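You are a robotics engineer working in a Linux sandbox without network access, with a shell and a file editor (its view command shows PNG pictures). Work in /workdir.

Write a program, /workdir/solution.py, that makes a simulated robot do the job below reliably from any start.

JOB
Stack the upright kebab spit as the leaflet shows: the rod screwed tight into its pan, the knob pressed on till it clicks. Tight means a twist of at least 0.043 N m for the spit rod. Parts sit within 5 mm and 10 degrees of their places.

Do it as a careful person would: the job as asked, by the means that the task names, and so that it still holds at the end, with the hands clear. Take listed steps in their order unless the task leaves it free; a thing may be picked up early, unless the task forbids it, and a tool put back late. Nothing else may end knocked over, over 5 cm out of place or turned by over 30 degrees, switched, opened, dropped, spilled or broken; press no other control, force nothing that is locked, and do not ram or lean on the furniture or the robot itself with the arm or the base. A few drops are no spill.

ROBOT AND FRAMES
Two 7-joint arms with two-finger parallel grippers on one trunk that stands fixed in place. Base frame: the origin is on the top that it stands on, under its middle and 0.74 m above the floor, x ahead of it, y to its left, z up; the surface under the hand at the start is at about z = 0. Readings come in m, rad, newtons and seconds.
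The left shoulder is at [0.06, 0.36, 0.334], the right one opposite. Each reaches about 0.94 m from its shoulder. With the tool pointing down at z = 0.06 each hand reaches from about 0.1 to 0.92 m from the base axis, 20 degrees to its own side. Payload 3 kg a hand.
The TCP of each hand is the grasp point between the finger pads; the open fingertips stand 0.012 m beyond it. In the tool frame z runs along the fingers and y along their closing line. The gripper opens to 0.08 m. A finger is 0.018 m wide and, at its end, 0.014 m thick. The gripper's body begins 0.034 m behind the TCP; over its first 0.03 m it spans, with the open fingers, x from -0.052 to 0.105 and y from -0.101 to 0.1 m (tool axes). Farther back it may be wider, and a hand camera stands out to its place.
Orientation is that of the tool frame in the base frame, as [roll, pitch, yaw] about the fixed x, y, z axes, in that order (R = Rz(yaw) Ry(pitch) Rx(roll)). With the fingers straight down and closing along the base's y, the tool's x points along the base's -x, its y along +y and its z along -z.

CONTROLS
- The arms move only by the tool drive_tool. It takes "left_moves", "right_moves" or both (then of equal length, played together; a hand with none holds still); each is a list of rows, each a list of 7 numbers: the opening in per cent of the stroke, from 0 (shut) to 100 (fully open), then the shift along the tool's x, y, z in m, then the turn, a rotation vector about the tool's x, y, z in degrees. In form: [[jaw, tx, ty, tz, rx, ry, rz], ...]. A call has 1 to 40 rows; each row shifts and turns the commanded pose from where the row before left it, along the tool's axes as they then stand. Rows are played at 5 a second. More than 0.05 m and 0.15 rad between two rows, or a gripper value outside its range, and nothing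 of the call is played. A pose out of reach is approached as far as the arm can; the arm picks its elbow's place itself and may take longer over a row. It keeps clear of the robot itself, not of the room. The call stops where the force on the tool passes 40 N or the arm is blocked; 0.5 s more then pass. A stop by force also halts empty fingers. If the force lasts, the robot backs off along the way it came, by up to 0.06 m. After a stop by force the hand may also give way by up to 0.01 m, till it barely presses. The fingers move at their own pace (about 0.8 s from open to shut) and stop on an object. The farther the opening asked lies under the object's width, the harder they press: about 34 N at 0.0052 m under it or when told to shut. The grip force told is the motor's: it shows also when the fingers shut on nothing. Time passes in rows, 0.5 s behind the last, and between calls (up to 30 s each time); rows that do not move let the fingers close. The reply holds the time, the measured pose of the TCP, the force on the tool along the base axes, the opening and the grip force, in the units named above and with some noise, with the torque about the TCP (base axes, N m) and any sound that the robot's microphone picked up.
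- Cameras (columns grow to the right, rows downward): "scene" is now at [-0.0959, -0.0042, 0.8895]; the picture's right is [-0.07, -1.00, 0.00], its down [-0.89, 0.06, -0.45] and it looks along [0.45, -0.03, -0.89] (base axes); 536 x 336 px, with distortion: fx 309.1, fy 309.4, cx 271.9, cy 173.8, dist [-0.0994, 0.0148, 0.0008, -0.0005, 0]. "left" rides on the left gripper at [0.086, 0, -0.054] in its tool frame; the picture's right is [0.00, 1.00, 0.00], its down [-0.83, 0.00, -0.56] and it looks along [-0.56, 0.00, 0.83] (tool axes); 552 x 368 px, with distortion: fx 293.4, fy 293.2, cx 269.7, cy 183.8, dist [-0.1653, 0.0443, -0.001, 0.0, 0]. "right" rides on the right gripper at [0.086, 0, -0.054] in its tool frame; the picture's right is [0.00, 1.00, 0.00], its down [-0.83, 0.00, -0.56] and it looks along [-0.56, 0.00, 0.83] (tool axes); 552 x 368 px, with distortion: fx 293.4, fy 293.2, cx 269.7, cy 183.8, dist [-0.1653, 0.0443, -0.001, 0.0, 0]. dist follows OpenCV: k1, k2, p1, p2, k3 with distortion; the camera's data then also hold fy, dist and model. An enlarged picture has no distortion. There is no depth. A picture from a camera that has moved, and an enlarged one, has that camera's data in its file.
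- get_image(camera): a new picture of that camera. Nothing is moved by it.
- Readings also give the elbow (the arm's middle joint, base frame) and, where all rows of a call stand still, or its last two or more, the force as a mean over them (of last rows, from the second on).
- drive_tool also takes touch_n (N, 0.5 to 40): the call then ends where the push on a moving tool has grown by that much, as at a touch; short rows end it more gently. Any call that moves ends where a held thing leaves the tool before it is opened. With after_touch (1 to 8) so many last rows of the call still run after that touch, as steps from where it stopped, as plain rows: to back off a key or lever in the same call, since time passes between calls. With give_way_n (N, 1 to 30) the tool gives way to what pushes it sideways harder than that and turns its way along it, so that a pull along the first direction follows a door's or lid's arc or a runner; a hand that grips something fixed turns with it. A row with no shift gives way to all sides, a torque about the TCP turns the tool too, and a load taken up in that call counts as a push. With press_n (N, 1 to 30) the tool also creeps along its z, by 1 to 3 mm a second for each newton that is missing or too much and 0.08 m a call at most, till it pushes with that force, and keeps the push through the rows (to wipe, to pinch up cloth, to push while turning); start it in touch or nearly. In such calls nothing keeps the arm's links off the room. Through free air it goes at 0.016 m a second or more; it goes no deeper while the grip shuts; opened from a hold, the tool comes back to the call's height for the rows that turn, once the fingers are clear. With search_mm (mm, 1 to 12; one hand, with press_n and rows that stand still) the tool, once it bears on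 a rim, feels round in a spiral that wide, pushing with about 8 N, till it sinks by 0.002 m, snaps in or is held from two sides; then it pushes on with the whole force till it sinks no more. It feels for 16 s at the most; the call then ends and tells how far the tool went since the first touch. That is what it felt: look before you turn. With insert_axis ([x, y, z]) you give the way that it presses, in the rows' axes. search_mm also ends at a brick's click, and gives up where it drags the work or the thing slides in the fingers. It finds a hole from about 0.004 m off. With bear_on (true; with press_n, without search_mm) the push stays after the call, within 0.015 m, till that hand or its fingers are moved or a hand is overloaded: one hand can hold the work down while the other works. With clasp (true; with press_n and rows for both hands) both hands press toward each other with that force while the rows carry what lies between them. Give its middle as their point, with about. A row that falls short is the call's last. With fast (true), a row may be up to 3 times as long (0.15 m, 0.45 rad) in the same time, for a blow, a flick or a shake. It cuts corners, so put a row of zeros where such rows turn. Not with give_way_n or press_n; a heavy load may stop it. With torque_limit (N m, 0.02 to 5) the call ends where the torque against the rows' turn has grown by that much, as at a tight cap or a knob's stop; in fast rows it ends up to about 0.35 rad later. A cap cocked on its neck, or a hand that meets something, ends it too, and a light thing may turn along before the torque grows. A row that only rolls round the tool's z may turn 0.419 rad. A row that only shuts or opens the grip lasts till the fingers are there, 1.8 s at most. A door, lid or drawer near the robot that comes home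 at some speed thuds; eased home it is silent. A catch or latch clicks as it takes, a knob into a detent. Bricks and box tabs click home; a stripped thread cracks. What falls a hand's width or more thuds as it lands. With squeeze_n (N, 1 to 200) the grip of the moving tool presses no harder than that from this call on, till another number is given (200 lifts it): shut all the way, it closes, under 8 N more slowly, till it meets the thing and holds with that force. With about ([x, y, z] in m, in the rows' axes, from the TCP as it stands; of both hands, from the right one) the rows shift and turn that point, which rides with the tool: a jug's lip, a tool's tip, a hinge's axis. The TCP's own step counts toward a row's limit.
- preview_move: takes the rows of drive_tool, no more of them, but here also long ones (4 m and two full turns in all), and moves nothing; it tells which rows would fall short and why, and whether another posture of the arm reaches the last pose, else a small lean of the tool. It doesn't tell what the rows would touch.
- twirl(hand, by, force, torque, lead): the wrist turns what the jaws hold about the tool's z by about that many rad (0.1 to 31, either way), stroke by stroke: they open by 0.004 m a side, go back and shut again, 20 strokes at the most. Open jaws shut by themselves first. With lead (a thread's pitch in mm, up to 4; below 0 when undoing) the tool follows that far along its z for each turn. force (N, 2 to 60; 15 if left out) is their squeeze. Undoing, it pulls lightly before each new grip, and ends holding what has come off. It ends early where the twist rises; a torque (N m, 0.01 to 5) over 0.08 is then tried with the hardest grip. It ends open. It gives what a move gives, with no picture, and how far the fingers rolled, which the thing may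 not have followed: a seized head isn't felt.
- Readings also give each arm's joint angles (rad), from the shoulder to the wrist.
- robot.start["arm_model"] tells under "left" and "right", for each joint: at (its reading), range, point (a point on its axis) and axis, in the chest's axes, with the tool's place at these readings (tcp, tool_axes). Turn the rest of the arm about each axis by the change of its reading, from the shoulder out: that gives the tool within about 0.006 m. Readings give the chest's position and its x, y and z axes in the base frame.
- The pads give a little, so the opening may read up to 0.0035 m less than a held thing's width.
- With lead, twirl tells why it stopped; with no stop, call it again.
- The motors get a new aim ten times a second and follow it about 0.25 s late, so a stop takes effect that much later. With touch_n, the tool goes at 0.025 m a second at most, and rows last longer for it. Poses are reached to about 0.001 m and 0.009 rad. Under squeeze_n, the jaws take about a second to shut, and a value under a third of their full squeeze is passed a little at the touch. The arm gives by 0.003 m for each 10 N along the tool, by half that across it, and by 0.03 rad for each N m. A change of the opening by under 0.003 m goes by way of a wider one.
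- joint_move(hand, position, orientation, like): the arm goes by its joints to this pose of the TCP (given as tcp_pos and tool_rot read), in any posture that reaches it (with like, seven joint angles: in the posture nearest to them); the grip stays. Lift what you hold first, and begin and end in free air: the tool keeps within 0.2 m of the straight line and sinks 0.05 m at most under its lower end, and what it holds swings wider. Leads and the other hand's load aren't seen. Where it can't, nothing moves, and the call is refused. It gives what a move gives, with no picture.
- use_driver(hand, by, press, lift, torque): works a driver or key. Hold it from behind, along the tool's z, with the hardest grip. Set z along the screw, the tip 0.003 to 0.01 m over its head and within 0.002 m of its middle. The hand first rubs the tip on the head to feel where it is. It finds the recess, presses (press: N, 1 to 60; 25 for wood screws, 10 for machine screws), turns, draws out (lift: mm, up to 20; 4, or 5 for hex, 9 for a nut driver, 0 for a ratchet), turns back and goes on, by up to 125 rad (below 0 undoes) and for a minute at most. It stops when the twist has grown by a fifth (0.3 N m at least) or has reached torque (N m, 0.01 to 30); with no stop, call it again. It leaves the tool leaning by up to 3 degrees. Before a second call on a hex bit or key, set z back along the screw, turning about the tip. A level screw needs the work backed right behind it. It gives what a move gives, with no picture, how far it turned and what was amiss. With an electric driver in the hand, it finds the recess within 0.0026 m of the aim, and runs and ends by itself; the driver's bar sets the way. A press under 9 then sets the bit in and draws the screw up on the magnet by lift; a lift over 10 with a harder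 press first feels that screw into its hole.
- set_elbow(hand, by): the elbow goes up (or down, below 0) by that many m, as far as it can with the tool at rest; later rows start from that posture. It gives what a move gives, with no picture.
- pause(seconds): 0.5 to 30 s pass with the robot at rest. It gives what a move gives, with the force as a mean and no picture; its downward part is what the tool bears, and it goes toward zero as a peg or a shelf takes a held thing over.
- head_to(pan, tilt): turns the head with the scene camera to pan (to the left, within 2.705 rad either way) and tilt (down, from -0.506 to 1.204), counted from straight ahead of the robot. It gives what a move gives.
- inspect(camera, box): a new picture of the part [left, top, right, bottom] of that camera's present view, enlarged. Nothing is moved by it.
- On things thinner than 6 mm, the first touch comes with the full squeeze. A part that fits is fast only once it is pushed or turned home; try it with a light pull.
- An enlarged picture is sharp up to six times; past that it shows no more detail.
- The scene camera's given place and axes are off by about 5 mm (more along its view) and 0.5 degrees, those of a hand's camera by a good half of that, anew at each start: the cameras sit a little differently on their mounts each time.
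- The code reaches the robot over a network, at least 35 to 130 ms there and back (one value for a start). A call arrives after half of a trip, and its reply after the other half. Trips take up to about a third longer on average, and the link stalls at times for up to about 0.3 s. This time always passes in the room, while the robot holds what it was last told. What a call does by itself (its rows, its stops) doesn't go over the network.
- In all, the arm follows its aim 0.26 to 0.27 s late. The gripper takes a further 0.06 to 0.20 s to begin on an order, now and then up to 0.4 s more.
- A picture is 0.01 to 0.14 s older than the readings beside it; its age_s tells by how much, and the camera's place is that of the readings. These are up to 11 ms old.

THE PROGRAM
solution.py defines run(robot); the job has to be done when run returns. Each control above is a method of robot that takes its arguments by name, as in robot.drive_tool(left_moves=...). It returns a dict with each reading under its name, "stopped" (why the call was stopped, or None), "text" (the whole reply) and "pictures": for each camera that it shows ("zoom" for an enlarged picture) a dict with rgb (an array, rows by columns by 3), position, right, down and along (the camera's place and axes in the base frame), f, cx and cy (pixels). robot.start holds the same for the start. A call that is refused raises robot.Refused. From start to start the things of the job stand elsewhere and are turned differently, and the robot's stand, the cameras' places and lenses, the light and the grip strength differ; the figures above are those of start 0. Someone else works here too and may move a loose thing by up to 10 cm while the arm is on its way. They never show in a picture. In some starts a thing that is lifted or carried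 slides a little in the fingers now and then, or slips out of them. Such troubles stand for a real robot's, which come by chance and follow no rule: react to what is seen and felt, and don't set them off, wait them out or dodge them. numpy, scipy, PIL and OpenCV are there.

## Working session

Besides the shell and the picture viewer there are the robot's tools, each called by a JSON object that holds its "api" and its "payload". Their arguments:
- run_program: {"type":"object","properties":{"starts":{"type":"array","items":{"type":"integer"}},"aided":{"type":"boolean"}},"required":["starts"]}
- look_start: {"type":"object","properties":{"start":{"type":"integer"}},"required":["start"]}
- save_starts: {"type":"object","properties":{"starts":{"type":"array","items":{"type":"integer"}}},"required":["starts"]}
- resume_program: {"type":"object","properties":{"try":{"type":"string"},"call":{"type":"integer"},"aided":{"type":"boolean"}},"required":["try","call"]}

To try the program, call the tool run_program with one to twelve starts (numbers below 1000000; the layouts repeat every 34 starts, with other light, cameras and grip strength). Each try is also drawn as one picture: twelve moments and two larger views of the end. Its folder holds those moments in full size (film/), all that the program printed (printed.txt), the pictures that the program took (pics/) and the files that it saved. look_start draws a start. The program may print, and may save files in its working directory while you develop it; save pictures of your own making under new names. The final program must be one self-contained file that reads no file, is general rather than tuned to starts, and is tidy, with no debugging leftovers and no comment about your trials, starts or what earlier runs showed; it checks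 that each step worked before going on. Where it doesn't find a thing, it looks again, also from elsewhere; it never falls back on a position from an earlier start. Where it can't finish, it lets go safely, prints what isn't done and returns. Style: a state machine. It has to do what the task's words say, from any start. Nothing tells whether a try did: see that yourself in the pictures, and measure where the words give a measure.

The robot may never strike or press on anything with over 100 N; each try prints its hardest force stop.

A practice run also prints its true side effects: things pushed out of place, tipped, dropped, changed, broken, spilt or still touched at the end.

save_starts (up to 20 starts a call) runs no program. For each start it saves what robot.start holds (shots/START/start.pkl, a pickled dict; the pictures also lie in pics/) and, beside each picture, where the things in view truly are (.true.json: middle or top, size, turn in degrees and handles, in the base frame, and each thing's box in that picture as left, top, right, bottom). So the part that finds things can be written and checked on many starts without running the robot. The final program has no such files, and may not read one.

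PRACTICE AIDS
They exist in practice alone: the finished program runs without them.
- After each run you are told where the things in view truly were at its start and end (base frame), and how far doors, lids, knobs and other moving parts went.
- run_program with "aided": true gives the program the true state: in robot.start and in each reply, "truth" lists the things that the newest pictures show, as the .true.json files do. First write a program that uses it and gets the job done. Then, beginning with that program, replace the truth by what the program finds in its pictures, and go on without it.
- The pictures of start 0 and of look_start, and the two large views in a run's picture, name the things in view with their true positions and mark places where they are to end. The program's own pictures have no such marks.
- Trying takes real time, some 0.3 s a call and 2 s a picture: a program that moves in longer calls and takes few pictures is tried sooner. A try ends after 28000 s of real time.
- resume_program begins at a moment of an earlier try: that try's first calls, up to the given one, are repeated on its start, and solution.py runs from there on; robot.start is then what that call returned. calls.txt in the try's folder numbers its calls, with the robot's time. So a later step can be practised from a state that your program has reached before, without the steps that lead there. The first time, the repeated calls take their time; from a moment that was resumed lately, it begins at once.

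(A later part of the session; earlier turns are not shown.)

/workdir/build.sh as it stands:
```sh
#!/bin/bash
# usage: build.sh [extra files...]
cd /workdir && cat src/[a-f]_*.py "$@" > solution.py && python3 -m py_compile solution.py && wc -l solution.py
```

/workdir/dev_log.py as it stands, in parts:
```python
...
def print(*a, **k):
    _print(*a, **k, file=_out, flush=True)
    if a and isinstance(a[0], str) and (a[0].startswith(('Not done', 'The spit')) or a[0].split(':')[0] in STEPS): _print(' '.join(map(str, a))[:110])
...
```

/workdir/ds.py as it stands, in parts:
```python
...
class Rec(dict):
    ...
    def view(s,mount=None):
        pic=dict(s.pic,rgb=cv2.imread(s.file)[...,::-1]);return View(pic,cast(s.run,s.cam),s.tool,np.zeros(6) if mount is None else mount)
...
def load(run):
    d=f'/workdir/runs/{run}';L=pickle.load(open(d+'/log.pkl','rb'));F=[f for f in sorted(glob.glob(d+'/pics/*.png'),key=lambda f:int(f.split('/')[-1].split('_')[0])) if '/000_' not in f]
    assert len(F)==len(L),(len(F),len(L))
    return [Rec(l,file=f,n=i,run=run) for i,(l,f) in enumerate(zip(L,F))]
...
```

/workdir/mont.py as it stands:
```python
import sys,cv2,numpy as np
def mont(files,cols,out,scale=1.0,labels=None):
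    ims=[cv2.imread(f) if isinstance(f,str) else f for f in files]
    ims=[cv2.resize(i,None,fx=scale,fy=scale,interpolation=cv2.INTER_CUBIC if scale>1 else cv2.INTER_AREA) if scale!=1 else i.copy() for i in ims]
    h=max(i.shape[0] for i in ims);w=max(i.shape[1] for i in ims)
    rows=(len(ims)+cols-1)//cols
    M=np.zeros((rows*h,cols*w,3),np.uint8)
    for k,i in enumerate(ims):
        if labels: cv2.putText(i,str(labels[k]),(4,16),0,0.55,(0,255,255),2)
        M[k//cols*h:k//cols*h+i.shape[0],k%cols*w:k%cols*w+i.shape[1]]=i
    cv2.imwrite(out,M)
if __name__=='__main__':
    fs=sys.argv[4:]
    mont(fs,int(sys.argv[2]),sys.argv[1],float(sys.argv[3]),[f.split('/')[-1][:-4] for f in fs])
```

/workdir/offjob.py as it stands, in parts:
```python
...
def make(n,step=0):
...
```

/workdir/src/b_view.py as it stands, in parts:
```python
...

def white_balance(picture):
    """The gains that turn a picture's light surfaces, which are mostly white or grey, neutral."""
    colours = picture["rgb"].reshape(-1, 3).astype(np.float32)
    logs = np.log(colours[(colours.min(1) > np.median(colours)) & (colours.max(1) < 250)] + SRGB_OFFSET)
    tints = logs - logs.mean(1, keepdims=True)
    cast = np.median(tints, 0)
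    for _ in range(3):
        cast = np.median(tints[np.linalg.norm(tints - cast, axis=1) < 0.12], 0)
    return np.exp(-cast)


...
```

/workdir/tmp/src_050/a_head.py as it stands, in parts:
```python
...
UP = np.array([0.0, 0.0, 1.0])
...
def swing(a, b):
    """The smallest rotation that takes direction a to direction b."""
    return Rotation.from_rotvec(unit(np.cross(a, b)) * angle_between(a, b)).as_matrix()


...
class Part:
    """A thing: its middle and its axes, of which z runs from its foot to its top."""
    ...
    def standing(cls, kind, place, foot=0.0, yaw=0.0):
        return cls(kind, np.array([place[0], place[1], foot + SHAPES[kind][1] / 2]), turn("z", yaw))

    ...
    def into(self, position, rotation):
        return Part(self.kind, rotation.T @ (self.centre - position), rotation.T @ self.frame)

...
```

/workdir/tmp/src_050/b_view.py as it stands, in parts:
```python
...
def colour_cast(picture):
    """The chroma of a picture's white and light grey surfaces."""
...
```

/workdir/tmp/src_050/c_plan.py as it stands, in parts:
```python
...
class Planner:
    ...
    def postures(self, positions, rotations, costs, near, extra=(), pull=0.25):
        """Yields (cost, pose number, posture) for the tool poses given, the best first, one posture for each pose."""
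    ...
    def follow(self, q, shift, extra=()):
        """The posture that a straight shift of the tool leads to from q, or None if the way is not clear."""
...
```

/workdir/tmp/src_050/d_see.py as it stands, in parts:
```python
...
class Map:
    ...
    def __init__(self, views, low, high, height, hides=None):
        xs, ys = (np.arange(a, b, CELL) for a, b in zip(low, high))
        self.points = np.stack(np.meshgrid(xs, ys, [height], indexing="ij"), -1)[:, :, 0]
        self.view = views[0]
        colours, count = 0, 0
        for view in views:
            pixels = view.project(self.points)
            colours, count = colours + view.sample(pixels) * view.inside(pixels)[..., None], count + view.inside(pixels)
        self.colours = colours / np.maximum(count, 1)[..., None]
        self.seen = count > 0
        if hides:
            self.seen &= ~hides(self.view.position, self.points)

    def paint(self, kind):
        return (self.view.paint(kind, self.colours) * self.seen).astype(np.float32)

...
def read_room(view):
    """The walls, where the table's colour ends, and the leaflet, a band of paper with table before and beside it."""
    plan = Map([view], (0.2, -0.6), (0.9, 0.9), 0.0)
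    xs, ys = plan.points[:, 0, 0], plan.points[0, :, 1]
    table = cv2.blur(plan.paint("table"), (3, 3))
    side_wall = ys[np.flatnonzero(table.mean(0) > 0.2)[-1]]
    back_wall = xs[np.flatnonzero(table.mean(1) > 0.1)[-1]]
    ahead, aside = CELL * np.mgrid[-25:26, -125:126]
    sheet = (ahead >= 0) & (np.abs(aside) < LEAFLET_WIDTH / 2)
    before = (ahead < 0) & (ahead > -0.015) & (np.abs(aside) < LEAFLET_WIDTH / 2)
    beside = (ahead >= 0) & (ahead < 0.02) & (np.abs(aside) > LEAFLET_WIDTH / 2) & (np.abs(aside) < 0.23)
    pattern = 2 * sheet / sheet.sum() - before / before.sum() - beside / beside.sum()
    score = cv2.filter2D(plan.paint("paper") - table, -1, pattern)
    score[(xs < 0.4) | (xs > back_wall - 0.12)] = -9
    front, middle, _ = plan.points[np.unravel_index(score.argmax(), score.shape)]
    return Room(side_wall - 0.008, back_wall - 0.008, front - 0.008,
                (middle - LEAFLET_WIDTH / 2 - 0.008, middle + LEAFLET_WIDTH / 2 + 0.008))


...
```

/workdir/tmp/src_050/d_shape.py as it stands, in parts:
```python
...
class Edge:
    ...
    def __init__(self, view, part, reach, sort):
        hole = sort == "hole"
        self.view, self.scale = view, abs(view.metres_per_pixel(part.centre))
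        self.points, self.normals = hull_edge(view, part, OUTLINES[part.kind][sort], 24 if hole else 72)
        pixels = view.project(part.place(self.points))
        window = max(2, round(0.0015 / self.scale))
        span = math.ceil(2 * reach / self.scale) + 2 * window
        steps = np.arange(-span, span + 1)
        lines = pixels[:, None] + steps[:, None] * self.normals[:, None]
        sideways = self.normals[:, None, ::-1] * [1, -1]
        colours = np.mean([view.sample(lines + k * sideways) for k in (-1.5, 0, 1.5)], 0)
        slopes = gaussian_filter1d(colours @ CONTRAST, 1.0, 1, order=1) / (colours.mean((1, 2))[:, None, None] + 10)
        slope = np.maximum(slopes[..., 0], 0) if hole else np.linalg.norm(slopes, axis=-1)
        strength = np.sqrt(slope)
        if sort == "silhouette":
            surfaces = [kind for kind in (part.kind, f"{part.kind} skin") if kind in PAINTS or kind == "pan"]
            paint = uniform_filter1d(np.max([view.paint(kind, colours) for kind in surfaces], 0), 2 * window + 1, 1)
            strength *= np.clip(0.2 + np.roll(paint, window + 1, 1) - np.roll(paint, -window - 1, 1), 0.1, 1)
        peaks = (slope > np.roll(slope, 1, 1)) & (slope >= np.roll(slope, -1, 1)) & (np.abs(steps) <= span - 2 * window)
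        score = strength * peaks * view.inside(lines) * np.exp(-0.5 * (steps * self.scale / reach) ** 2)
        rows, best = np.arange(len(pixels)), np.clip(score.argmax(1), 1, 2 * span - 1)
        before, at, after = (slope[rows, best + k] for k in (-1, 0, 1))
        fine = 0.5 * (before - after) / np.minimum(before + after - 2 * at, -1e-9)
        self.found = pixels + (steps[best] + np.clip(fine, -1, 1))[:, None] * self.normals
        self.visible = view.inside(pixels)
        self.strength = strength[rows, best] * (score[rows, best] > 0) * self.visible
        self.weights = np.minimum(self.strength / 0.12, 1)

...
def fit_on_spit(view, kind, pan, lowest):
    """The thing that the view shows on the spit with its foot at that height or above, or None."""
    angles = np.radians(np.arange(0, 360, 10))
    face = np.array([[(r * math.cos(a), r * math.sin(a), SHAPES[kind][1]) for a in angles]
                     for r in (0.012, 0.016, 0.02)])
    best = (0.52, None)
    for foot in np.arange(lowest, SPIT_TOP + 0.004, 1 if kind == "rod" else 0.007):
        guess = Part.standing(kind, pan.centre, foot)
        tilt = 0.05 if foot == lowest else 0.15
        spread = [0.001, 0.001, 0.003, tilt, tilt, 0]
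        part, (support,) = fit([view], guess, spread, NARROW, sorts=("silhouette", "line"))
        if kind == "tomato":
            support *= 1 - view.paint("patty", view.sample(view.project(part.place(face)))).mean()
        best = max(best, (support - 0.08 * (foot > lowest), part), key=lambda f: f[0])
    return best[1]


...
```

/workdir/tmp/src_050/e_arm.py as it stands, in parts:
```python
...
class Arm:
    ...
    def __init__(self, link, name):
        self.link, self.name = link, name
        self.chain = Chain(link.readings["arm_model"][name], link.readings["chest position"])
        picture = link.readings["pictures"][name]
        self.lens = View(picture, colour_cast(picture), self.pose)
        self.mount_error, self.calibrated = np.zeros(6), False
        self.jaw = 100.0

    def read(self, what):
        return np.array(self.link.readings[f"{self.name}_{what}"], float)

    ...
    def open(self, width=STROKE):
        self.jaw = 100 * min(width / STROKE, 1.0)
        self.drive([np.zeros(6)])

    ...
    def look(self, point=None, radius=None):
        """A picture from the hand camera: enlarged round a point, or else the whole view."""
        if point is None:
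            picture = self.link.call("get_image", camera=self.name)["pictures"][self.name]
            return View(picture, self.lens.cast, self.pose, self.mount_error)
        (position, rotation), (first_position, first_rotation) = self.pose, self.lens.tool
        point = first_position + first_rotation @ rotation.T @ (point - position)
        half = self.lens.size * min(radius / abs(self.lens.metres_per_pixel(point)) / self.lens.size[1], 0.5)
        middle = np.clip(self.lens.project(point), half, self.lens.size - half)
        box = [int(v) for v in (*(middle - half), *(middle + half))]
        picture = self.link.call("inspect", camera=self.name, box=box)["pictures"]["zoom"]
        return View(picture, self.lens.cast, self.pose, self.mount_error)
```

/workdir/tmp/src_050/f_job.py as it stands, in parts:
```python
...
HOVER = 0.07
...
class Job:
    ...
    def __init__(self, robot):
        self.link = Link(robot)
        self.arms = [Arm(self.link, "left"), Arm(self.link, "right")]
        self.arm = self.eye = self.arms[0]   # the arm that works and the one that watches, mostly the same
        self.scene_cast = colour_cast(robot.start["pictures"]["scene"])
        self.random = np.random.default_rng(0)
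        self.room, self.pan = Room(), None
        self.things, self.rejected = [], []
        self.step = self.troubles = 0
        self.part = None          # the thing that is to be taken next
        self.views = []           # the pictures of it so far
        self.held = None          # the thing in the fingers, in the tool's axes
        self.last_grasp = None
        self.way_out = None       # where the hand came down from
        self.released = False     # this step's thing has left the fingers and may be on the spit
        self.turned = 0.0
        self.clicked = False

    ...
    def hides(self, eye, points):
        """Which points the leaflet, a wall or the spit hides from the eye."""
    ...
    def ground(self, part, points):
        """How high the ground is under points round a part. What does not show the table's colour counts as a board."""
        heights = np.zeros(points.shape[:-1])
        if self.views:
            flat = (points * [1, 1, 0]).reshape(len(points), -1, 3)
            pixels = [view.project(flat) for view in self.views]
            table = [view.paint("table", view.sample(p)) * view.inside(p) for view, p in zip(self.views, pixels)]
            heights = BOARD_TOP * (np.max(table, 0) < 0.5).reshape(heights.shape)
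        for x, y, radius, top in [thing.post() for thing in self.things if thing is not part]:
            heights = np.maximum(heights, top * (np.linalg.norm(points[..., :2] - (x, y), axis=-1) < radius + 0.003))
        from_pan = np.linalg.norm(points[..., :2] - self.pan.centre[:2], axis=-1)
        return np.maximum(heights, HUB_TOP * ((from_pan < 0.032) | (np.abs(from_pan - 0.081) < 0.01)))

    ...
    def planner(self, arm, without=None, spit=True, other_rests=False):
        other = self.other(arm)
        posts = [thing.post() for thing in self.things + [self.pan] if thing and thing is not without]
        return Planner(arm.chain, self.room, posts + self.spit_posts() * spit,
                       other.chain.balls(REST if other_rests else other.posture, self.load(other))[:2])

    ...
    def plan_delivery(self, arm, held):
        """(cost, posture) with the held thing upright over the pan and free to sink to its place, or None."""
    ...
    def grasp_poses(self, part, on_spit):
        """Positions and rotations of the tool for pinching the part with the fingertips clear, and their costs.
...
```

```bash
cd /workdir && python3 - <<'EOF'
def sub(p,*pairs):
    s=open(p).read()
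    for a,b in pairs:
        assert a in s,(p,a)
        s=s.replace(a,b)
    open(p,'w').write(s)
sub('src/d_see.py',('self.view.paint(kind','paint(kind'),('        self.view = views[0]\n',''),('hides(self.view.position','hides(views[0].position'))
sub('src/d_shape.py',('paint = uniform_filter1d(np.max([view.paint(kind','own = uniform_filter1d(np.max([paint(kind'),
   ('np.roll(paint, window + 1, 1) - np.roll(paint, -window - 1, 1)','np.roll(own, window + 1, 1) - np.roll(own, -window - 1, 1)'),('view.paint("patty"','paint("patty"'))
sub('src/e_arm.py',('colour_cast(','white_balance('),('self.lens.cast','self.lens.gains'))
sub('src/f_job.py',('self.scene_cast = colour_cast(','self.scene_gains = white_balance('),('self.scene_cast','self.scene_gains'),('view.paint("table"','paint("table"'))
sub('ds.py',('colour_cast(','white_balance('))
EOF
grep -n "\.view\b" src/*.py; awk 'length>120{print FILENAME": "FNR}' src/*.py; cat dev_log.py; cat offjob.py; sed -n 298,330p src/f_job.py
```

```text
src/d_shape.py:56:        self.view, self.scale = view, abs(view.metres_per_pixel(part.centre))
src/d_shape.py:84:        return ((self.view.project(part.place(self.points)) - self.found) * self.normals).sum(1) * self.scale


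# ---- development harness (not part of the final program)
import pickle, sys, time
np.set_printoptions(precision=4, suppress=True, linewidth=190)
LOG = []; JOB = [None]; TRUTH = [[]]; STATE = ['']
NAMES = {'spit drip pan': 'pan', 'onion slice': 'onion', 'kefta patty': 'patty', 'tomato slice': 'tomato', 'zucchini slice': 'zucchini',
         'lemon slice': 'lemon', 'spit rod': 'rod', 'spit knob': 'knob', 'rod holder': 'holder'}
_out = open('log.txt', 'w'); _print = print
def print(*a, **k):
    _print(*a, **k, file=_out, flush=True)
    if a and isinstance(a[0], str) and (a[0].startswith(('Not done', 'The spit')) or a[0].split(':')[0] in STEPS): _print(' '.join(map(str, a))[:110])
_call = Link.call
def _logged(self, control, **arguments):
    try: reply = _call(self, control, **arguments)
    except Retry as e:
        print('    REFUSED', STATE[0], e, arguments.get('position')); raise
    job = JOB[0]
    if 'truth' in reply: TRUTH[0] = reply['truth']
    if reply.get('pictures'):
        cam = arguments['camera']; pic = list(reply['pictures'].values())[0]
        arm = {a.name: a for a in job.arms}.get(cam)
        LOG.append(dict(state=STATE[0], kind=job.kind, step=job.step, cam=cam, control=control, pic={k: v for k, v in pic.items() if k != 'rgb'},
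                        tool=arm and arm.pose, width=arm and float(arm.read('width')), truth=reply.get('truth'), mount=arm and arm.mount_error,
                        part=job.part and (job.part.centre, job.part.axis), held=job.held and (job.held.centre, job.held.axis), pan=job.pan and job.pan.centre))
    extra = [l for l in reply['text'].split('\n') if not l.startswith(('left_', 'right_', 'chest', 'head pan', 'clock', 'truth', 'stops so far', 'hardest press', 'stopped')) and 'joints allow' not in l and l.strip()]
    if not reply.get('pictures') and (reply.get('stopped') or extra):
        a = job.arm
        print(f"    [{STATE[0]}] {control} t={reply['clock']} p={a.pose[0]} F={a.read('force')} w={a.read('width')}", f'foot={job.foot_height:.4f} {((job.held.out_of(*a.pose).at(0) - job.pan.centre)[:2] * 1000).round(1)}' if job.held else '', (reply.get('stopped') or '').split('; the commanded')[0].replace('the force on the tool changed by as much as was asked', 'TOUCH')[:140], [e[:140] for e in extra])
    return reply
Link.call = _logged
def _wrap(name):
    f = getattr(Job, name)
    def g(self, *a, **k):
        STATE[0] = name; t0 = time.process_time()
        try: return f(self, *a, **k)
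        finally:
            if name in ('survey', 'search', 'calibrate', 'screw_rod', 'verify', 'recover', 'finish') or time.process_time() - t0 > 8: print(f"{self.link.readings['clock']:.0f}s {name} {self.kind} {self.arm.name} pics={len(LOG)} cpu={time.process_time() - t0:.1f}")
    setattr(Job, name, g)
for _n in 'withdraw survey search calibrate choose examine grasp lift raise_rod carry seat_rod screw_rod thread_slice set_knob press_knob verify recover put_down finish give_up'.split():
    if hasattr(Job, _n): _wrap(_n)
def _true(kind, near):
    c = [t for t in TRUTH[0] if NAMES.get(t['name']) == kind]
    if not c: return ''
    t = min(c, key=lambda t: np.linalg.norm(np.subtract(t['centre'], near)))
    return f"err {((near - t['centre']) * 1000).round(1)} tilt {t['tilt']}"
def _spy(name, show):
    f = globals()[name]
    def g(*a, **k):
        r = f(*a, **k); print('      ' + name, show(r, *a)); return r
    globals()[name] = g
_fit = fit; LAST = [None]
def fit(*a, **k):
    r = _fit(*a, **k); r[0].support = r[1].round(2); return r
def _tilt(p): return round(math.degrees(angle_between(p.axis, UP)), 1)
_spy('fit_loose', lambda r, v, g: f"{g.kind} {r[0].centre} tilt {_tilt(r[0])} s={r[1].round(2)} {_true(g.kind, r[0].centre)}")
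_spy('fit_pan', lambda r, v, g, s: r and f"{STATE[0]} d={((r.centre - g.centre)[:2] * 1000).round(1)} s={r.support} {_true('pan', r.centre)}")
_spy('fit_held', lambda r, v, g: r and f"d={(v.tool[1].T @ (r.at(0) - g.at(0)) * 1000).round(1)} tip={np.degrees(v.tool[1].T @ (r.axis - g.axis))[:2].round(1)} s={r.support} {_true(g.kind, r.centre)}")
_spy('fit_held_rod', lambda r, v, g, f, reach: r and f"d={(v.tool[1].T @ (r.at(0) - g.at(0)) * 1000).round(1)} {_true(g.kind, r.centre)}")
_spy('fit_on_spit', lambda r, v, k, p, low: r and f"dz={(r.at(0)[2] - low) * 1000:.1f} s={r.support} {_true(k, r.centre)}")
_hover = Job.hover
def _hover_logged(self, plan):
    print(f"  HOVER {plan.part.kind} {self.arm.name} lean={math.degrees(math.asin(plan.rotation[2, 0])):.0f} cost={plan.cost:.1f} z={plan.position[2] - plan.part.at(0)[2]:.4f}"); return _hover(self, plan)
Job.hover = _hover_logged
_note = Job.note
def _note_logged(self, found):
    print('  THINGS', ' '.join(f"{t.kind[:3]} {s:.2f} {t.centre[:2].round(2)}" for s, t in found if t.kind != 'knob' or s > .72)); return _note(self, found)
Job.note = _note_logged
_feel = Job.feel_in
def _feel_logged(self, *a):
    r = _feel(self, *a); print('  IN', self.kind, (r * 1000).round(1), f'foot {self.foot_height:.4f}', ((self.held.out_of(*self.arm.pose).at(0) - self.pan.centre)[:2] * 1000).round(1)); return r
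Job.feel_in = _feel_logged
def run(robot):
    JOB[0] = Job(robot); TRUTH[0] = robot.start.get('truth', [])
    try: JOB[0].run()
    finally: pickle.dump(LOG, open('log.pkl', 'wb'))
exec(open('/workdir/ds.py').read())
class Fake:
    class Refused(Exception): pass
    def __init__(s,n): s.start=pickle.load(open(f'/workdir/shots/{n}/start.pkl','rb'))
def make(n,step=0):
    job=Job(Fake(n)); T=json.load(open(sorted(glob.glob(f'/workdir/shots/{n}/pics/*scene*.true.json'))[0]))['things']
    T=LAY.get(n,T) if isinstance(LAY.get(n),list) else T
    lf=[t for t in T if 'leaflet' in t['name']]
    if lf:
        x,y,_=lf[0]['centre']; job.room=Room(y+.572,.71,x-.105,(y-.218,y+.218))
    for t in T:
        k=NAMES.get(t['name'])
        if not k: continue
        p=Part(k,np.array(t['centre']),np.eye(3))
        if k=='pan': job.pan=p
        else: job.things.append(p)
    for a in job.arms: job.link.readings[f'{a.name}_joint angles']=REST
    job.step=step
    return job
        """The arm that can best take the part, and its grasp. Where neither can, the nearer arm and None."""
        plans = [(arm, self.plan_grasp(arm, part, on_spit)) for arm in self.arms]
        return min(((arm, plan) for arm, plan in plans if plan), default=(self.arms[int(part.centre[1] < 0)], None),
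                   key=lambda choice: choice[1].cost + loyalty * (choice[0] is not self.arm))

    # ---- handling

    def hover(self, plan):
        self.travel(self.arm, plan.above)
        self.arm.open(2 * plan.part.radius + PLAY)
        self.way_out = self.arm.pose[0]

    def close_on(self, plan, part):
        """Comes down on the part, which may lie a little aside of the plan's, and grips it."""
        position = plan.position + part.centre - plan.part.centre
        self.way_out = self.way_out + part.centre - plan.part.centre
        touched = (self.arm.move(position + 0.012 * unit(self.way_out - position), plan.rotation, touch_n=4)
                   or self.arm.move(position, plan.rotation, step=0.002, touch_n=3))
        if np.linalg.norm(self.arm.pose[0] - position) > (0.007 if touched else 0.004):
            raise Retry("the fingers do not get down to it")
        if touched:
            self.arm.shift(UP * 0.001)
        self.arm.shut(SQUEEZE[part.kind])
        if not self.arm.holds(part):
            self.rejected.append(part)
            raise Retry("the fingers did not close on it")
        self.held = part.into(*self.arm.pose)
        self.held.centre[1] = 0

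    def hover_on_spit(self, part):
        """Brings a hand straight above a thing on the pan's axis. Returns the grasp and the thing, placed anew."""
        self.views = []
        arm, plan = self.best_grasp(part, on_spit=True, loyalty=2)
```

```bash
cd /workdir && cat > t71.py <<'EOF'
exec(open('ds.py').read())
files,out=pickle.load(open('tmp/casts.pkl','rb'))
res={}
for c in ('scene','left','right'):
    rows=[]
    for n,d in files.items():
        rgb=cv2.imread(f'{d}/000_{c}.png')[...,::-1]; g=white_balance(dict(rgb=rgb))
        im=np.maximum((rgb.astype(np.float32)+14)*g-14,0); gr=im.mean(-1)
        tab=paint('table',cv2.GaussianBlur(im,(0,0),2))>.9
        tabe=cv2.erode(tab.astype(np.uint8),np.ones((7,7),np.uint8))>0
        hp=gr-cv2.GaussianBlur(gr,(0,0),1.5)
        noise=hp[tabe].std() if tabe.sum()>200 else np.nan
        g1=np.hypot(*np.gradient(gr)); g2=np.hypot(*np.gradient(cv2.GaussianBlur(gr,(0,0),2)))
        sharp=np.percentile(g1,99.5)/np.percentile(g2,99.5)
        rows.append([n,np.log(g).std(),tab.mean(),np.median(gr[tab]) if tab.any() else np.nan,noise,sharp,(rgb.max(-1)>=254).mean()])
    R=np.array(rows); res[c]=R
    print(c)
    for k,nm in enumerate(('cast','table share','table level','noise','sharp','clipped'),1):
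        o=[i for i in np.argsort(R[:,k]) if np.isfinite(R[i,k])]
        print(f'  {nm:12s} med {np.nanmedian(R[:,k]):.3f} low',[(int(R[i,0]),round(float(R[i,k]),2)) for i in o[:4]],'high',[(int(R[i,0]),round(float(R[i,k]),2)) for i in o[-4:]])
EOF
python3 t71.py
```

```text
scene
  cast         med 0.022 low [(65, 0.0), (82, 0.0), (1059, 0.0), (7, 0.0)] high [(74, 0.07), (1083, 0.07), (53, 0.08), (1141, 0.11)]
  table share  med 0.230 low [(43, 0.16), (1097, 0.16), (1047, 0.16), (9, 0.17)] high [(1173, 0.3), (39, 0.3), (1177, 0.3), (1109, 0.31)]
  table level  med 71.189 low [(1096, 39.78), (23, 39.85), (1042, 40.15), (1025, 41.11)] high [(1089, 98.13), (1057, 99.88), (74, 106.07), (1146, 107.24)]
  noise        med 1.085 low [(1036, 0.78), (108, 0.78), (1181, 0.79), (1147, 0.8)] high [(141, 2.19), (1091, 2.23), (44, 2.72), (74, 2.87)]
  sharp        med 2.611 low [(64, 1.96), (0, 2.1), (1098, 2.1), (1096, 2.17)] high [(1182, 3.15), (74, 3.16), (9, 3.24), (1062, 3.25)]
  clipped      med 0.019 low [(3, 0.0), (1036, 0.0), (1062, 0.0), (40, 0.0)] high [(1021, 0.1), (1091, 0.1), (138, 0.12), (1146, 0.16)]
left
  cast         med 0.038 low [(44, 0.0), (1024, 0.0), (1108, 0.0), (1080, 0.0)] high [(1102, 0.1), (73, 0.11), (1146, 0.11), (131, 0.35)]
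  table share  med 0.301 low [(1172, 0.17), (1034, 0.17), (28, 0.18), (76, 0.18)] high [(1149, 0.43), (1091, 0.43), (27, 0.44), (61, 0.44)]
  table level  med 47.065 low [(1157, 30.17), (6, 30.26), (1168, 31.49), (4, 31.85)] high [(1040, 78.19), (52, 78.43), (1134, 79.05), (76, 86.93)]
  noise        med 0.677 low [(22, 0.62), (1142, 0.62), (1059, 0.62), (40, 0.62)] high [(17, 0.88), (74, 0.89), (52, 0.93), (1057, 0.93)]
  sharp        med 2.363 low [(1082, 1.65), (4, 1.71), (45, 1.76), (22, 1.78)] high [(1062, 3.19), (1066, 3.21), (47, 3.22), (1029, 3.25)]
  clipped      med 0.000 low [(1020, 0.0), (0, 0.0), (97, 0.0), (27, 0.0)] high [(1134, 0.02), (63, 0.03), (1102, 0.03), (1034, 0.03)]
right
  cast         med 0.046 low [(102, 0.0), (52, 0.0), (1166, 0.01), (41, 0.01)] high [(1183, 0.1), (30, 0.11), (37, 0.11), (1140, 0.14)]
  table share  med 0.190 low [(1034, 0.0), (1078, 0.0), (1118, 0.0), (1085, 0.0)] high [(110, 0.33), (1029, 0.34), (1181, 0.34), (42, 0.35)]
  table level  med 54.042 low [(31, 25.87), (116, 29.45), (1028, 31.5), (1096, 32.56)] high [(1023, 83.54), (1137, 84.67), (1165, 88.56), (1149, 100.47)]
  noise        med 0.698 low [(1085, 0.59), (1124, 0.62), (1185, 0.62), (1182, 0.62)] high [(46, 1.0), (107, 1.06), (73, 1.24), (114, 1.36)]
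  sharp        med 2.611 low [(1153, 1.91), (150, 1.92), (1102, 1.92), (2, 1.92)] high [(140, 3.37), (0, 3.39), (61, 3.43), (1076, 3.51)]
  clipped      med 0.000 low [(1171, 0.0), (1179, 0.0), (1178, 0.0), (1177, 0.0)] high [(14, 0.01), (114, 0.02), (116, 0.03), (45, 0.06)]
```

```bash
cd /workdir && ./build.sh dev_log.py && python3 -c "import solution" ; rm -f log.txt; grep -v "TOUCH" runs/050_start61/log.txt | cut -c1-200 | head -90
```

```text
1695 solution.py
  THINGS oni 1.20 [ 0.47 -0.18] lem 1.20 [ 0.41 -0.02] zuc 1.20 [ 0.18 -0.16] tom 1.18 [ 0.16 -0.01] pat 0.99 [0.4  0.37] kno 0.99 [0.44 0.06] pat 0.96 [0.55 0.45] hol 0.90 [0.37 0.5 ] rod 0.90 [0.37 
16s survey rod left pics=7 cpu=2.8
37s calibrate rod right pics=11 cpu=2.0
63s calibrate rod left pics=15 cpu=2.2
      fit_loose rod [0.3646 0.5112 0.075 ] tilt 0.0 s=[0.93 0.85] err [-0.4  0.2  0. ] tilt 0
  HOVER rod left lean=9 cost=5.9 z=0.1119
      fit_loose rod [0.3646 0.5112 0.075 ] tilt 0.0 s=[0.93 0.85 0.9 ] err [-0.4  0.2  0. ] tilt 0
    [carry] joint_move t=90.0 p=[0.4631 0.2606 0.2224] F=[ 0.1  1.  -0.4] w=0.0 foot=0.1267 [347.8 101. ] stopped (left hand): the held thing left the tool ['heard: thud']
rod: stopped (left hand): the held thing left the tool; the commanded pose is now the measured one
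91s recover rod left pics=18 cpu=0.0
  THINGS oni 1.20 [ 0.47 -0.18] lem 1.20 [ 0.41 -0.02] zuc 1.20 [ 0.18 -0.16] tom 1.18 [ 0.16 -0.01] pat 0.99 [0.4  0.37] kno 0.98 [0.43 0.05] pat 0.97 [0.55 0.45] hol 0.85 [0.37 0.5 ] rod 0.99 [0.48 
96s survey rod left pics=25 cpu=3.7
      fit_pan verify d=[-0.3 -0.2] s=[0.93] err [-1.  -0.6  0. ] tilt 0
      fit_on_spit dz=-0.2 s=[0.53] err [-308.2 -234.2   71.8] tilt 90
104s verify rod left pics=27 cpu=0.4
  HOVER rod right lean=0 cost=2.2 z=0.1120
      fit_pan screw_rod d=[1.5 0. ] s=[0.91] err [ 0.5 -0.6  0. ] tilt 0
122s screw_rod rod right pics=28 cpu=1.2
rod: the fingers did not close on it
126s recover rod right pics=28 cpu=0.0
  THINGS oni 1.20 [ 0.47 -0.18] lem 1.20 [ 0.41 -0.02] zuc 1.20 [ 0.18 -0.16] tom 1.18 [ 0.16 -0.01] pat 0.99 [0.4  0.37] kno 0.98 [0.44 0.06] pat 0.97 [0.55 0.45] hol 0.84 [0.37 0.51] rod 0.99 [0.48 
131s survey rod right pics=35 cpu=4.1
      fit_pan verify d=[-0.2 -0.1] s=[0.92] err [ 0.3 -0.7  0. ] tilt 0
      fit_on_spit None
139s verify rod right pics=37 cpu=0.4
rod: it is not on the spit
139s recover rod right pics=37 cpu=0.0
  THINGS oni 1.20 [ 0.47 -0.18] lem 1.20 [ 0.41 -0.02] zuc 1.20 [ 0.18 -0.16] tom 1.18 [ 0.16 -0.01] pat 0.99 [0.4  0.37] kno 0.98 [0.44 0.06] pat 0.96 [0.55 0.45] hol 0.85 [0.37 0.5 ] rod 0.99 [0.48 
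146s survey rod right pics=44 cpu=3.2
      fit_loose rod [0.48   0.401  0.0109] tilt 91.2 s=[1.   0.96] err [-0.  -2.  -1.1] tilt 90
rod: neither hand can take it
160s recover rod left pics=46 cpu=0.0
  THINGS oni 1.20 [ 0.47 -0.18] lem 1.20 [ 0.41 -0.02] zuc 1.20 [ 0.18 -0.16] tom 1.18 [ 0.16 -0.01] pat 0.99 [0.4  0.37] kno 0.97 [0.44 0.06] pat 0.97 [0.55 0.45] hol 0.84 [0.37 0.5 ] rod 0.84 [0.37 
168s survey rod left pics=53 cpu=3.8
      fit_loose rod [0.3648 0.5111 0.075 ] tilt 0.0 s=[0.85 0.84] err [-115.2  108.1   63. ] tilt 90
  HOVER rod left lean=9 cost=7.3 z=0.1119
      fit_loose rod [0.3648 0.5111 0.075 ] tilt 0.0 s=[0.85 0.85 0.91] err [-115.2  108.1   63. ] tilt 90
rod: the fingers did not close on it
195s recover rod left pics=56 cpu=0.0
  THINGS oni 1.20 [ 0.47 -0.18] lem 1.20 [ 0.41 -0.02] zuc 1.20 [ 0.18 -0.16] tom 1.18 [ 0.16 -0.01] pat 0.99 [0.4  0.37] kno 0.99 [0.44 0.06] pat 0.96 [0.55 0.45] hol 0.85 [0.37 0.5 ] rod 0.85 [0.37 
200s survey rod left pics=63 cpu=2.3
  THINGS pat 0.98 [0.2  0.54] pat 0.97 [0.39 0.38] hol 0.90 [0.36 0.52] rod 0.90 [0.36 0.52] pat 0.97 [0.2  0.54] pat 0.97 [0.55 0.46] pat 0.85 [0.39 0.38] hol 0.61 [0.36 0.53] rod 0.61 [0.36 0.53] zu
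261s search rod right pics=70 cpu=13.9
rod: it is not where it seemed to be
273s recover rod left pics=71 cpu=0.0
  THINGS oni 1.20 [ 0.47 -0.18] lem 1.20 [ 0.41 -0.02] zuc 1.20 [ 0.18 -0.16] tom 1.18 [ 0.16 -0.01] pat 0.99 [0.4  0.37] kno 0.98 [0.43 0.05] pat 0.96 [0.55 0.45] hol 0.84 [0.37 0.5 ] rod 0.99 [0.48 
283s survey rod left pics=78 cpu=3.7
      fit_loose rod [0.4803 0.4045 0.0092] tilt 89.2 s=[1.   0.97] err [ 0.3  1.5 -2.8] tilt 90
rod: neither hand can take it
298s recover rod left pics=80 cpu=0.0
  THINGS oni 1.20 [ 0.47 -0.18] lem 1.20 [ 0.41 -0.02] zuc 1.20 [ 0.18 -0.16] tom 1.18 [ 0.16 -0.01] pat 0.99 [0.4  0.37] kno 0.98 [0.44 0.06] pat 0.97 [0.55 0.45] hol 0.84 [0.37 0.5 ] rod 0.84 [0.37 
305s survey rod left pics=87 cpu=2.5
  THINGS pat 0.98 [0.2  0.54] pat 0.97 [0.39 0.38] hol 0.95 [0.36 0.52] rod 0.95 [0.36 0.52] pat 0.98 [0.55 0.46] pat 0.97 [0.4  0.37] hol 0.96 [0.37 0.51] oni 0.81 [ 0.47 -0.16] kno 0.75 [0.43 0.06] 
365s search rod right pics=94 cpu=16.5
      fit_loose rod [0.3649 0.5112 0.075 ] tilt 0.0 s=[0.83 0.9 ] err [-115.1  108.2   63. ] tilt 90
  HOVER rod left lean=9 cost=9.5 z=0.1119
      fit_loose rod [0.365  0.5112 0.075 ] tilt 0.0 s=[0.83 0.89 0.88] err [-115.   108.2   63. ] tilt 90
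rod: the fingers did not close on it
400s recover rod left pics=97 cpu=0.0
  THINGS oni 1.20 [ 0.47 -0.18] lem 1.20 [ 0.41 -0.02] zuc 1.20 [ 0.18 -0.16] tom 1.18 [ 0.16 -0.01] pat 0.99 [0.4  0.37] kno 0.98 [0.44 0.06] pat 0.97 [0.55 0.45] hol 0.84 [0.37 0.5 ] rod 0.99 [0.48 
405s survey rod left pics=104 cpu=3.3
      fit_loose rod [0.4776 0.4009 0.0066] tilt 91.0 s=[0.96 0.99] err [-2.4 -2.1 -5.4] tilt 90
rod: neither hand can take it
422s recover rod left pics=106 cpu=0.0
  THINGS oni 1.20 [ 0.47 -0.18] lem 1.20 [ 0.41 -0.02] zuc 1.20 [ 0.18 -0.16] tom 1.18 [ 0.16 -0.01] pat 0.99 [0.4  0.37] kno 0.99 [0.44 0.06] pat 0.97 [0.55 0.45] hol 0.84 [0.37 0.5 ] rod 0.84 [0.37 
433s survey rod left pics=113 cpu=3.4
  THINGS pat 0.98 [0.2  0.54] pat 0.97 [0.39 0.38] hol 0.90 [0.36 0.52] rod 0.90 [0.36 0.52] pat 0.99 [0.55 0.46] pat 0.98 [0.4  0.38] hol 0.97 [0.37 0.51] kno 0.76 [0.43 0.06] rod 0.97 [0.37 0.51] zu
483s search rod right pics=120 cpu=13.2
rod: it is not where it seemed to be
495s recover rod left pics=121 cpu=0.0
  THINGS oni 1.20 [ 0.47 -0.18] lem 1.20 [ 0.41 -0.02] zuc 1.20 [ 0.18 -0.16] tom 1.18 [ 0.16 -0.01] pat 0.99 [0.4  0.37] kno 0.98 [0.43 0.05] pat 0.97 [0.55 0.45] hol 0.85 [0.37 0.5 ] rod 0.99 [0.48 
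503s survey rod left pics=128 cpu=2.6
      fit_loose rod [0.4798 0.4021 0.0116] tilt 91.4 s=[0.96 0.96] err [-0.2 -0.9 -0.4] tilt 90
rod: neither hand can take it
515s recover rod left pics=130 cpu=0.0
  THINGS oni 1.20 [ 0.47 -0.18] zuc 1.20 [ 0.18 -0.16] lem 1.20 [ 0.41 -0.02] tom 1.18 [ 0.16 -0.01] pat 0.99 [0.4  0.37] kno 0.98 [0.43 0.05] pat 0.97 [0.55 0.45] hol 0.84 [0.37 0.5 ] rod 0.84 [0.37 
522s survey rod left pics=137 cpu=2.9
  THINGS pat 1.00 [0.4  0.38] pat 0.97 [0.2  0.54] hol 0.82 [0.37 0.52] rod 0.82 [0.37 0.52] pat 0.97 [0.55 0.46] kno 0.91 [0.43 0.06] tom 0.85 [0.16 0.  ] pat 0.81 [0.39 0.38] pat 0.71 [0.2  0.54] le
574s search rod right pics=144 cpu=14.1
rod: it is not where it seemed to be
587s recover rod left pics=145 cpu=0.0
  THINGS oni 1.20 [ 0.47 -0.18] lem 1.20 [ 0.41 -0.02] zuc 1.20 [ 0.18 -0.16] tom 1.18 [ 0.16 -0.01] pat 0.99 [0.4  0.37] kno 0.98 [0.44 0.06] pat 0.96 [0.55 0.45] hol 0.85 [0.37 0.51] rod 0.99 [0.48 
593s survey rod left pics=152 cpu=3.0
      fit_loose rod [0.4791 0.4056 0.0112] tilt 90.9 s=[0.96 0.96] err [-0.9  2.6 -0.8] tilt 90
  HOVER rod left lean=-9 cost=25.9 z=0.0110
      fit_loose rod [0.4794 0.4041 0.0117] tilt 89.2 s=[0.98 0.93 0.99] err [-0.6  1.1 -0.3] tilt 90
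rod: the fingers did not close on it
638s recover rod left pics=155 cpu=0.0
  THINGS oni 1.20 [ 0.47 -0.18] lem 1.20 [ 0.41 -0.02] zuc 1.20 [ 0.18 -0.16] tom 1.18 [ 0.16 -0.01] pat 0.99 [0.4  0.37] kno 0.98 [0.44 0.06] pat 0.96 [0.55 0.45] hol 0.85 [0.37 0.51] rod 0.85 [0.37 
646s survey rod left pics=162 cpu=3.5
```

```bash
cd /workdir && grep -v "TOUCH" runs/050_start64/log.txt | cut -c1-220 | tail -50
```

```text
  THINGS hol 0.89 [0.35 0.34] kno 0.88 [ 0.06 -0.06]
814s survey knob right pics=125 cpu=2.7
      fit_loose knob [ 0.4471 -0.4245  0.0164] tilt 90.4 s=[0.28 0.3 ] err [ 381.1 -368.5    1.4] tilt 0
knob: it is not where it seemed to be
829s recover knob right pics=127 cpu=0.0
  THINGS hol 0.89 [0.36 0.34] kno 0.86 [ 0.06 -0.06]
839s survey knob right pics=134 cpu=2.5
      fit_loose knob [ 0.4835 -0.4405  0.0199] tilt 0.0 s=[0.4 0.3] err [ 417.5 -384.5    4.9] tilt 0
knob: it is not where it seemed to be
858s recover knob right pics=136 cpu=0.0
  THINGS hol 0.89 [0.35 0.34] kno 0.86 [ 0.06 -0.06]
866s survey knob right pics=143 cpu=2.4
      fit_loose knob [ 0.4816 -0.4429  0.0169] tilt 0.0 s=[0.4  0.28] err [ 415.6 -386.9    1.9] tilt 0
knob: it is not where it seemed to be
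887s recover knob right pics=145 cpu=0.0
  THINGS hol 0.89 [0.35 0.34] kno 0.87 [ 0.06 -0.06]
899s survey knob right pics=152 cpu=4.4
      fit_loose knob [ 0.5107 -0.4273  0.0124] tilt 0.0 s=[0.34 0.28] err [ 444.7 -371.3   -2.6] tilt 0
knob: it is not where it seemed to be
914s recover knob right pics=154 cpu=0.0
  THINGS hol 0.89 [0.35 0.34] kno 0.87 [ 0.06 -0.06]
926s survey knob right pics=161 cpu=2.9
      fit_loose knob [ 0.2417 -0.5445  0.0152] tilt 0.0 s=[0.38 0.46] err [ 175.7 -488.5    0.2] tilt 0
knob: it is not where it seemed to be
941s recover knob right pics=163 cpu=0.0
  THINGS hol 0.89 [0.36 0.34] kno 0.87 [ 0.06 -0.06]
952s survey knob right pics=170 cpu=2.5
knob: it is not where it seemed to be
963s recover knob right pics=171 cpu=0.0
  THINGS hol 0.89 [0.35 0.34] kno 0.87 [ 0.06 -0.06]
971s survey knob right pics=178 cpu=2.7
      fit_loose knob [ 0.4963 -0.56    0.0213] tilt 0.0 s=[0.27 0.35] err [ 430.3 -504.     6.3] tilt 0
knob: it is not where it seemed to be
984s recover knob right pics=180 cpu=0.0
  THINGS hol 0.90 [0.35 0.34] kno 0.86 [ 0.06 -0.06]
996s survey knob right pics=187 cpu=3.3
knob: it is not where it seemed to be
1003s recover knob right pics=188 cpu=0.0
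  THINGS hol 0.89 [0.35 0.34] kno 0.87 [ 0.06 -0.06]
1009s survey knob right pics=195 cpu=2.8
      fit_loose knob [ 0.5086 -0.5081  0.0158] tilt 0.0 s=[0.23 0.28] err [ 442.6 -452.1    0.8] tilt 0
knob: it is not where it seemed to be
1024s recover knob right pics=197 cpu=0.0
  THINGS hol 0.89 [0.35 0.34] kno 0.86 [ 0.06 -0.06]
1035s survey knob right pics=204 cpu=3.2
  THINGS hol 0.96 [0.35 0.33] hol 0.96 [0.36 0.34] kno 0.93 [ 0.06 -0.05] hol 0.43 [0.38 0.33] kno 0.79 [ 0.05 -0.05] hol 0.77 [0.36 0.32]
1087s search knob right pics=211 cpu=12.4
knob: it is not where it seemed to be
1104s recover knob right pics=212 cpu=0.0
Not done: knob
```

```bash
cd /workdir && grep -v "TOUCH" runs/050_start64/log.txt | cut -c1-220 | grep -n "knob" | head -24; cat > t72.py <<'EOF'
exec(open('ds.py').read())
L=load('050_start61'); A=load('050_start64')
k=[r for r in A if r.kind=='knob' and r.cam!='scene'][:2]
fs=[L[26].file,L[44].file,L[45].file,L[154].file]+[r.file for r in k]
mont(fs,3,'tmp/m.png',.9,[f[-26:] for f in fs])
EOF
python3 t72.py
```

```text
94:684s verify knob left pics=80 cpu=0.6
95:      fit_loose knob [ 0.1166 -0.0074  0.0115] tilt 0.0 s=[0.7  0.18] err [21.6 21.6 -3.5] tilt 1
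96:knob: it is not where it seemed to be
97:698s recover knob left pics=82 cpu=0.0
99:709s survey knob left pics=89 cpu=2.8
100:      fit_loose knob [ 0.0658 -0.055   0.0161] tilt 0.0 s=[0.69 0.72] err [-0.2  1.   1.1] tilt 0
101:knob: neither hand can take it
102:731s recover knob right pics=91 cpu=0.0
104:740s survey knob right pics=98 cpu=3.1
105:      fit_loose knob [ 0.4465 -0.4241  0.0201] tilt 0.0 s=[0.32 0.21] err [ 380.5 -368.1    5.1] tilt 0
106:knob: it is not where it seemed to be
107:754s recover knob right pics=100 cpu=0.0
109:763s survey knob right pics=107 cpu=2.5
110:      fit_loose knob [ 0.4666 -0.4222  0.0105] tilt 19.2 s=[0.34 0.37] err [ 400.6 -366.2   -4.5] tilt 0
111:knob: it is not where it seemed to be
112:775s recover knob right pics=109 cpu=0.0
114:786s survey knob right pics=116 cpu=3.1
115:      fit_loose knob [ 0.4446 -0.4294  0.019 ] tilt 89.6 s=[0.28 0.54] err [ 378.6 -373.4    4. ] tilt 0
116:knob: it is not where it seemed to be
117:804s recover knob right pics=118 cpu=0.0
119:814s survey knob right pics=125 cpu=2.7
120:      fit_loose knob [ 0.4471 -0.4245  0.0164] tilt 90.4 s=[0.28 0.3 ] err [ 381.1 -368.5    1.4] tilt 0
121:knob: it is not where it seemed to be
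122:829s recover knob right pics=127 cpu=0.0
```

View /workdir/tmp/m.png

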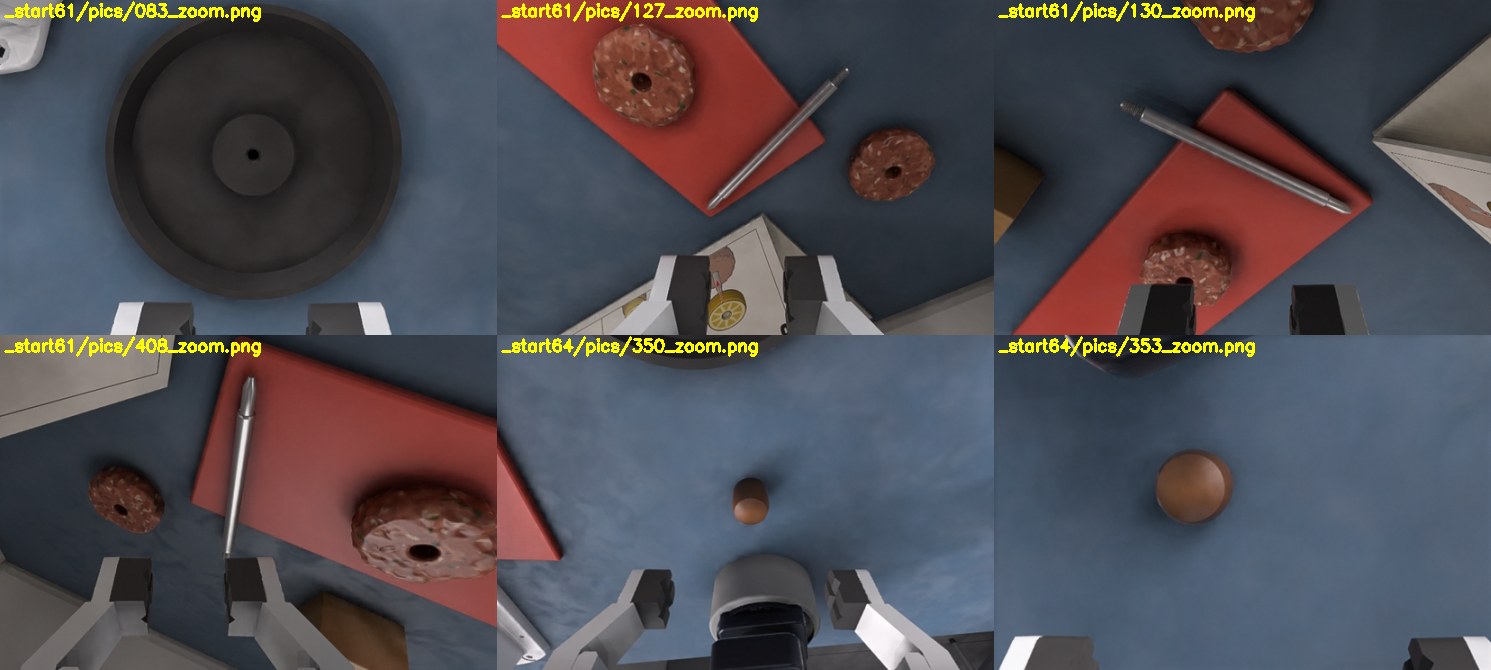

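```bash
cd /workdir && grep -n -A6 "HOVER rod left lean=-9" runs/050_start61/log.txt | cut -c1-220 | head -24; cat > t73.py <<'EOF'
exec(open('offjob.py').read())
def probe(job,part,label):
    for arm in job.arms:
        P,R,C,G=job.grasp_poses(part,False)
        pl=job.planner(arm,without=part,other_rests=True); out={}
        for cost,k,q in pl.postures(P,R,C,arm.posture,pull=.1):
            up=any(pl.follow(q,w*HOVER) is not None for w in (UP,-R[k,:,2]))
            g=(round(np.degrees(G[k][0])),float(G[k][1]))
            if g not in out or (up and not out[g][1]): out[g]=(round(cost,1),up,job.plan_delivery(arm,part.into(P[k],R[k])) is not None)
        print(label,arm.name,out)
L=load('050_start61'); r=L[154]
job=make(27); job.things=[t for t in job.things if t.kind!='rod']
rod=Part('rod',r.part[0],swing(UP,r.part[1])); print(rod.centre,rod.axis,job.pan.centre,vars(job.room)); job.things.append(rod)
job.views=[L[44].view(),L[45].view()]
probe(job,rod,'rod')
job=make(30,8); job.things=[t for t in job.things if t.kind=='holder']
knob=Part.standing('knob',(.066,-.056)); job.things.append(knob); print(job.pan.centre)
probe(job,knob,'knob')
LEANS=(46,-46,54,-54,62,-62,70,-70)
probe(job,knob,'knob steep')
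EOF
python3 t73.py
```

```text
85:  HOVER rod left lean=-9 cost=25.9 z=0.0110
86-      fit_loose rod [0.4794 0.4041 0.0117] tilt 89.2 s=[0.98 0.93 0.99] err [-0.6  1.1 -0.3] tilt 90
87-    [grasp] drive_tool t=632.5 p=[0.4848 0.3653 0.0297] F=[0.4 0.2 0. ] w=0.0238  stopped in row 5 (left hand): TOUCH []
88-rod: the fingers did not close on it
89-638s recover rod left pics=155 cpu=0.0
90-  THINGS oni 1.20 [ 0.47 -0.18] lem 1.20 [ 0.41 -0.02] zuc 1.20 [ 0.18 -0.16] tom 1.18 [ 0.16 -0.01] pat 0.99 [0.4  0.37] kno 0.98 [0.44 0.06] pat 0.96 [0.55 0.45] hol 0.85 [0.37 0.51] rod 0.85 [0.37 0.51]
91-646s survey rod left pics=162 cpu=3.5
[0.4791 0.4056 0.0112] [ 0.1857 -0.9825 -0.0154] [0.173 0.169 0.01 ] {'side_wall': 0.719, 'back_wall': 0.71, 'leaflet_front': 0.518, 'leaflet_sides': (-0.07100000000000001, 0.365)}
rod left {(-90, 1.0): (np.float64(20.0), True, False)}
rod right {}
[ 0.297 -0.008  0.01 ]
knob left {}
knob right {}
knob steep left {}
knob steep right {}
```

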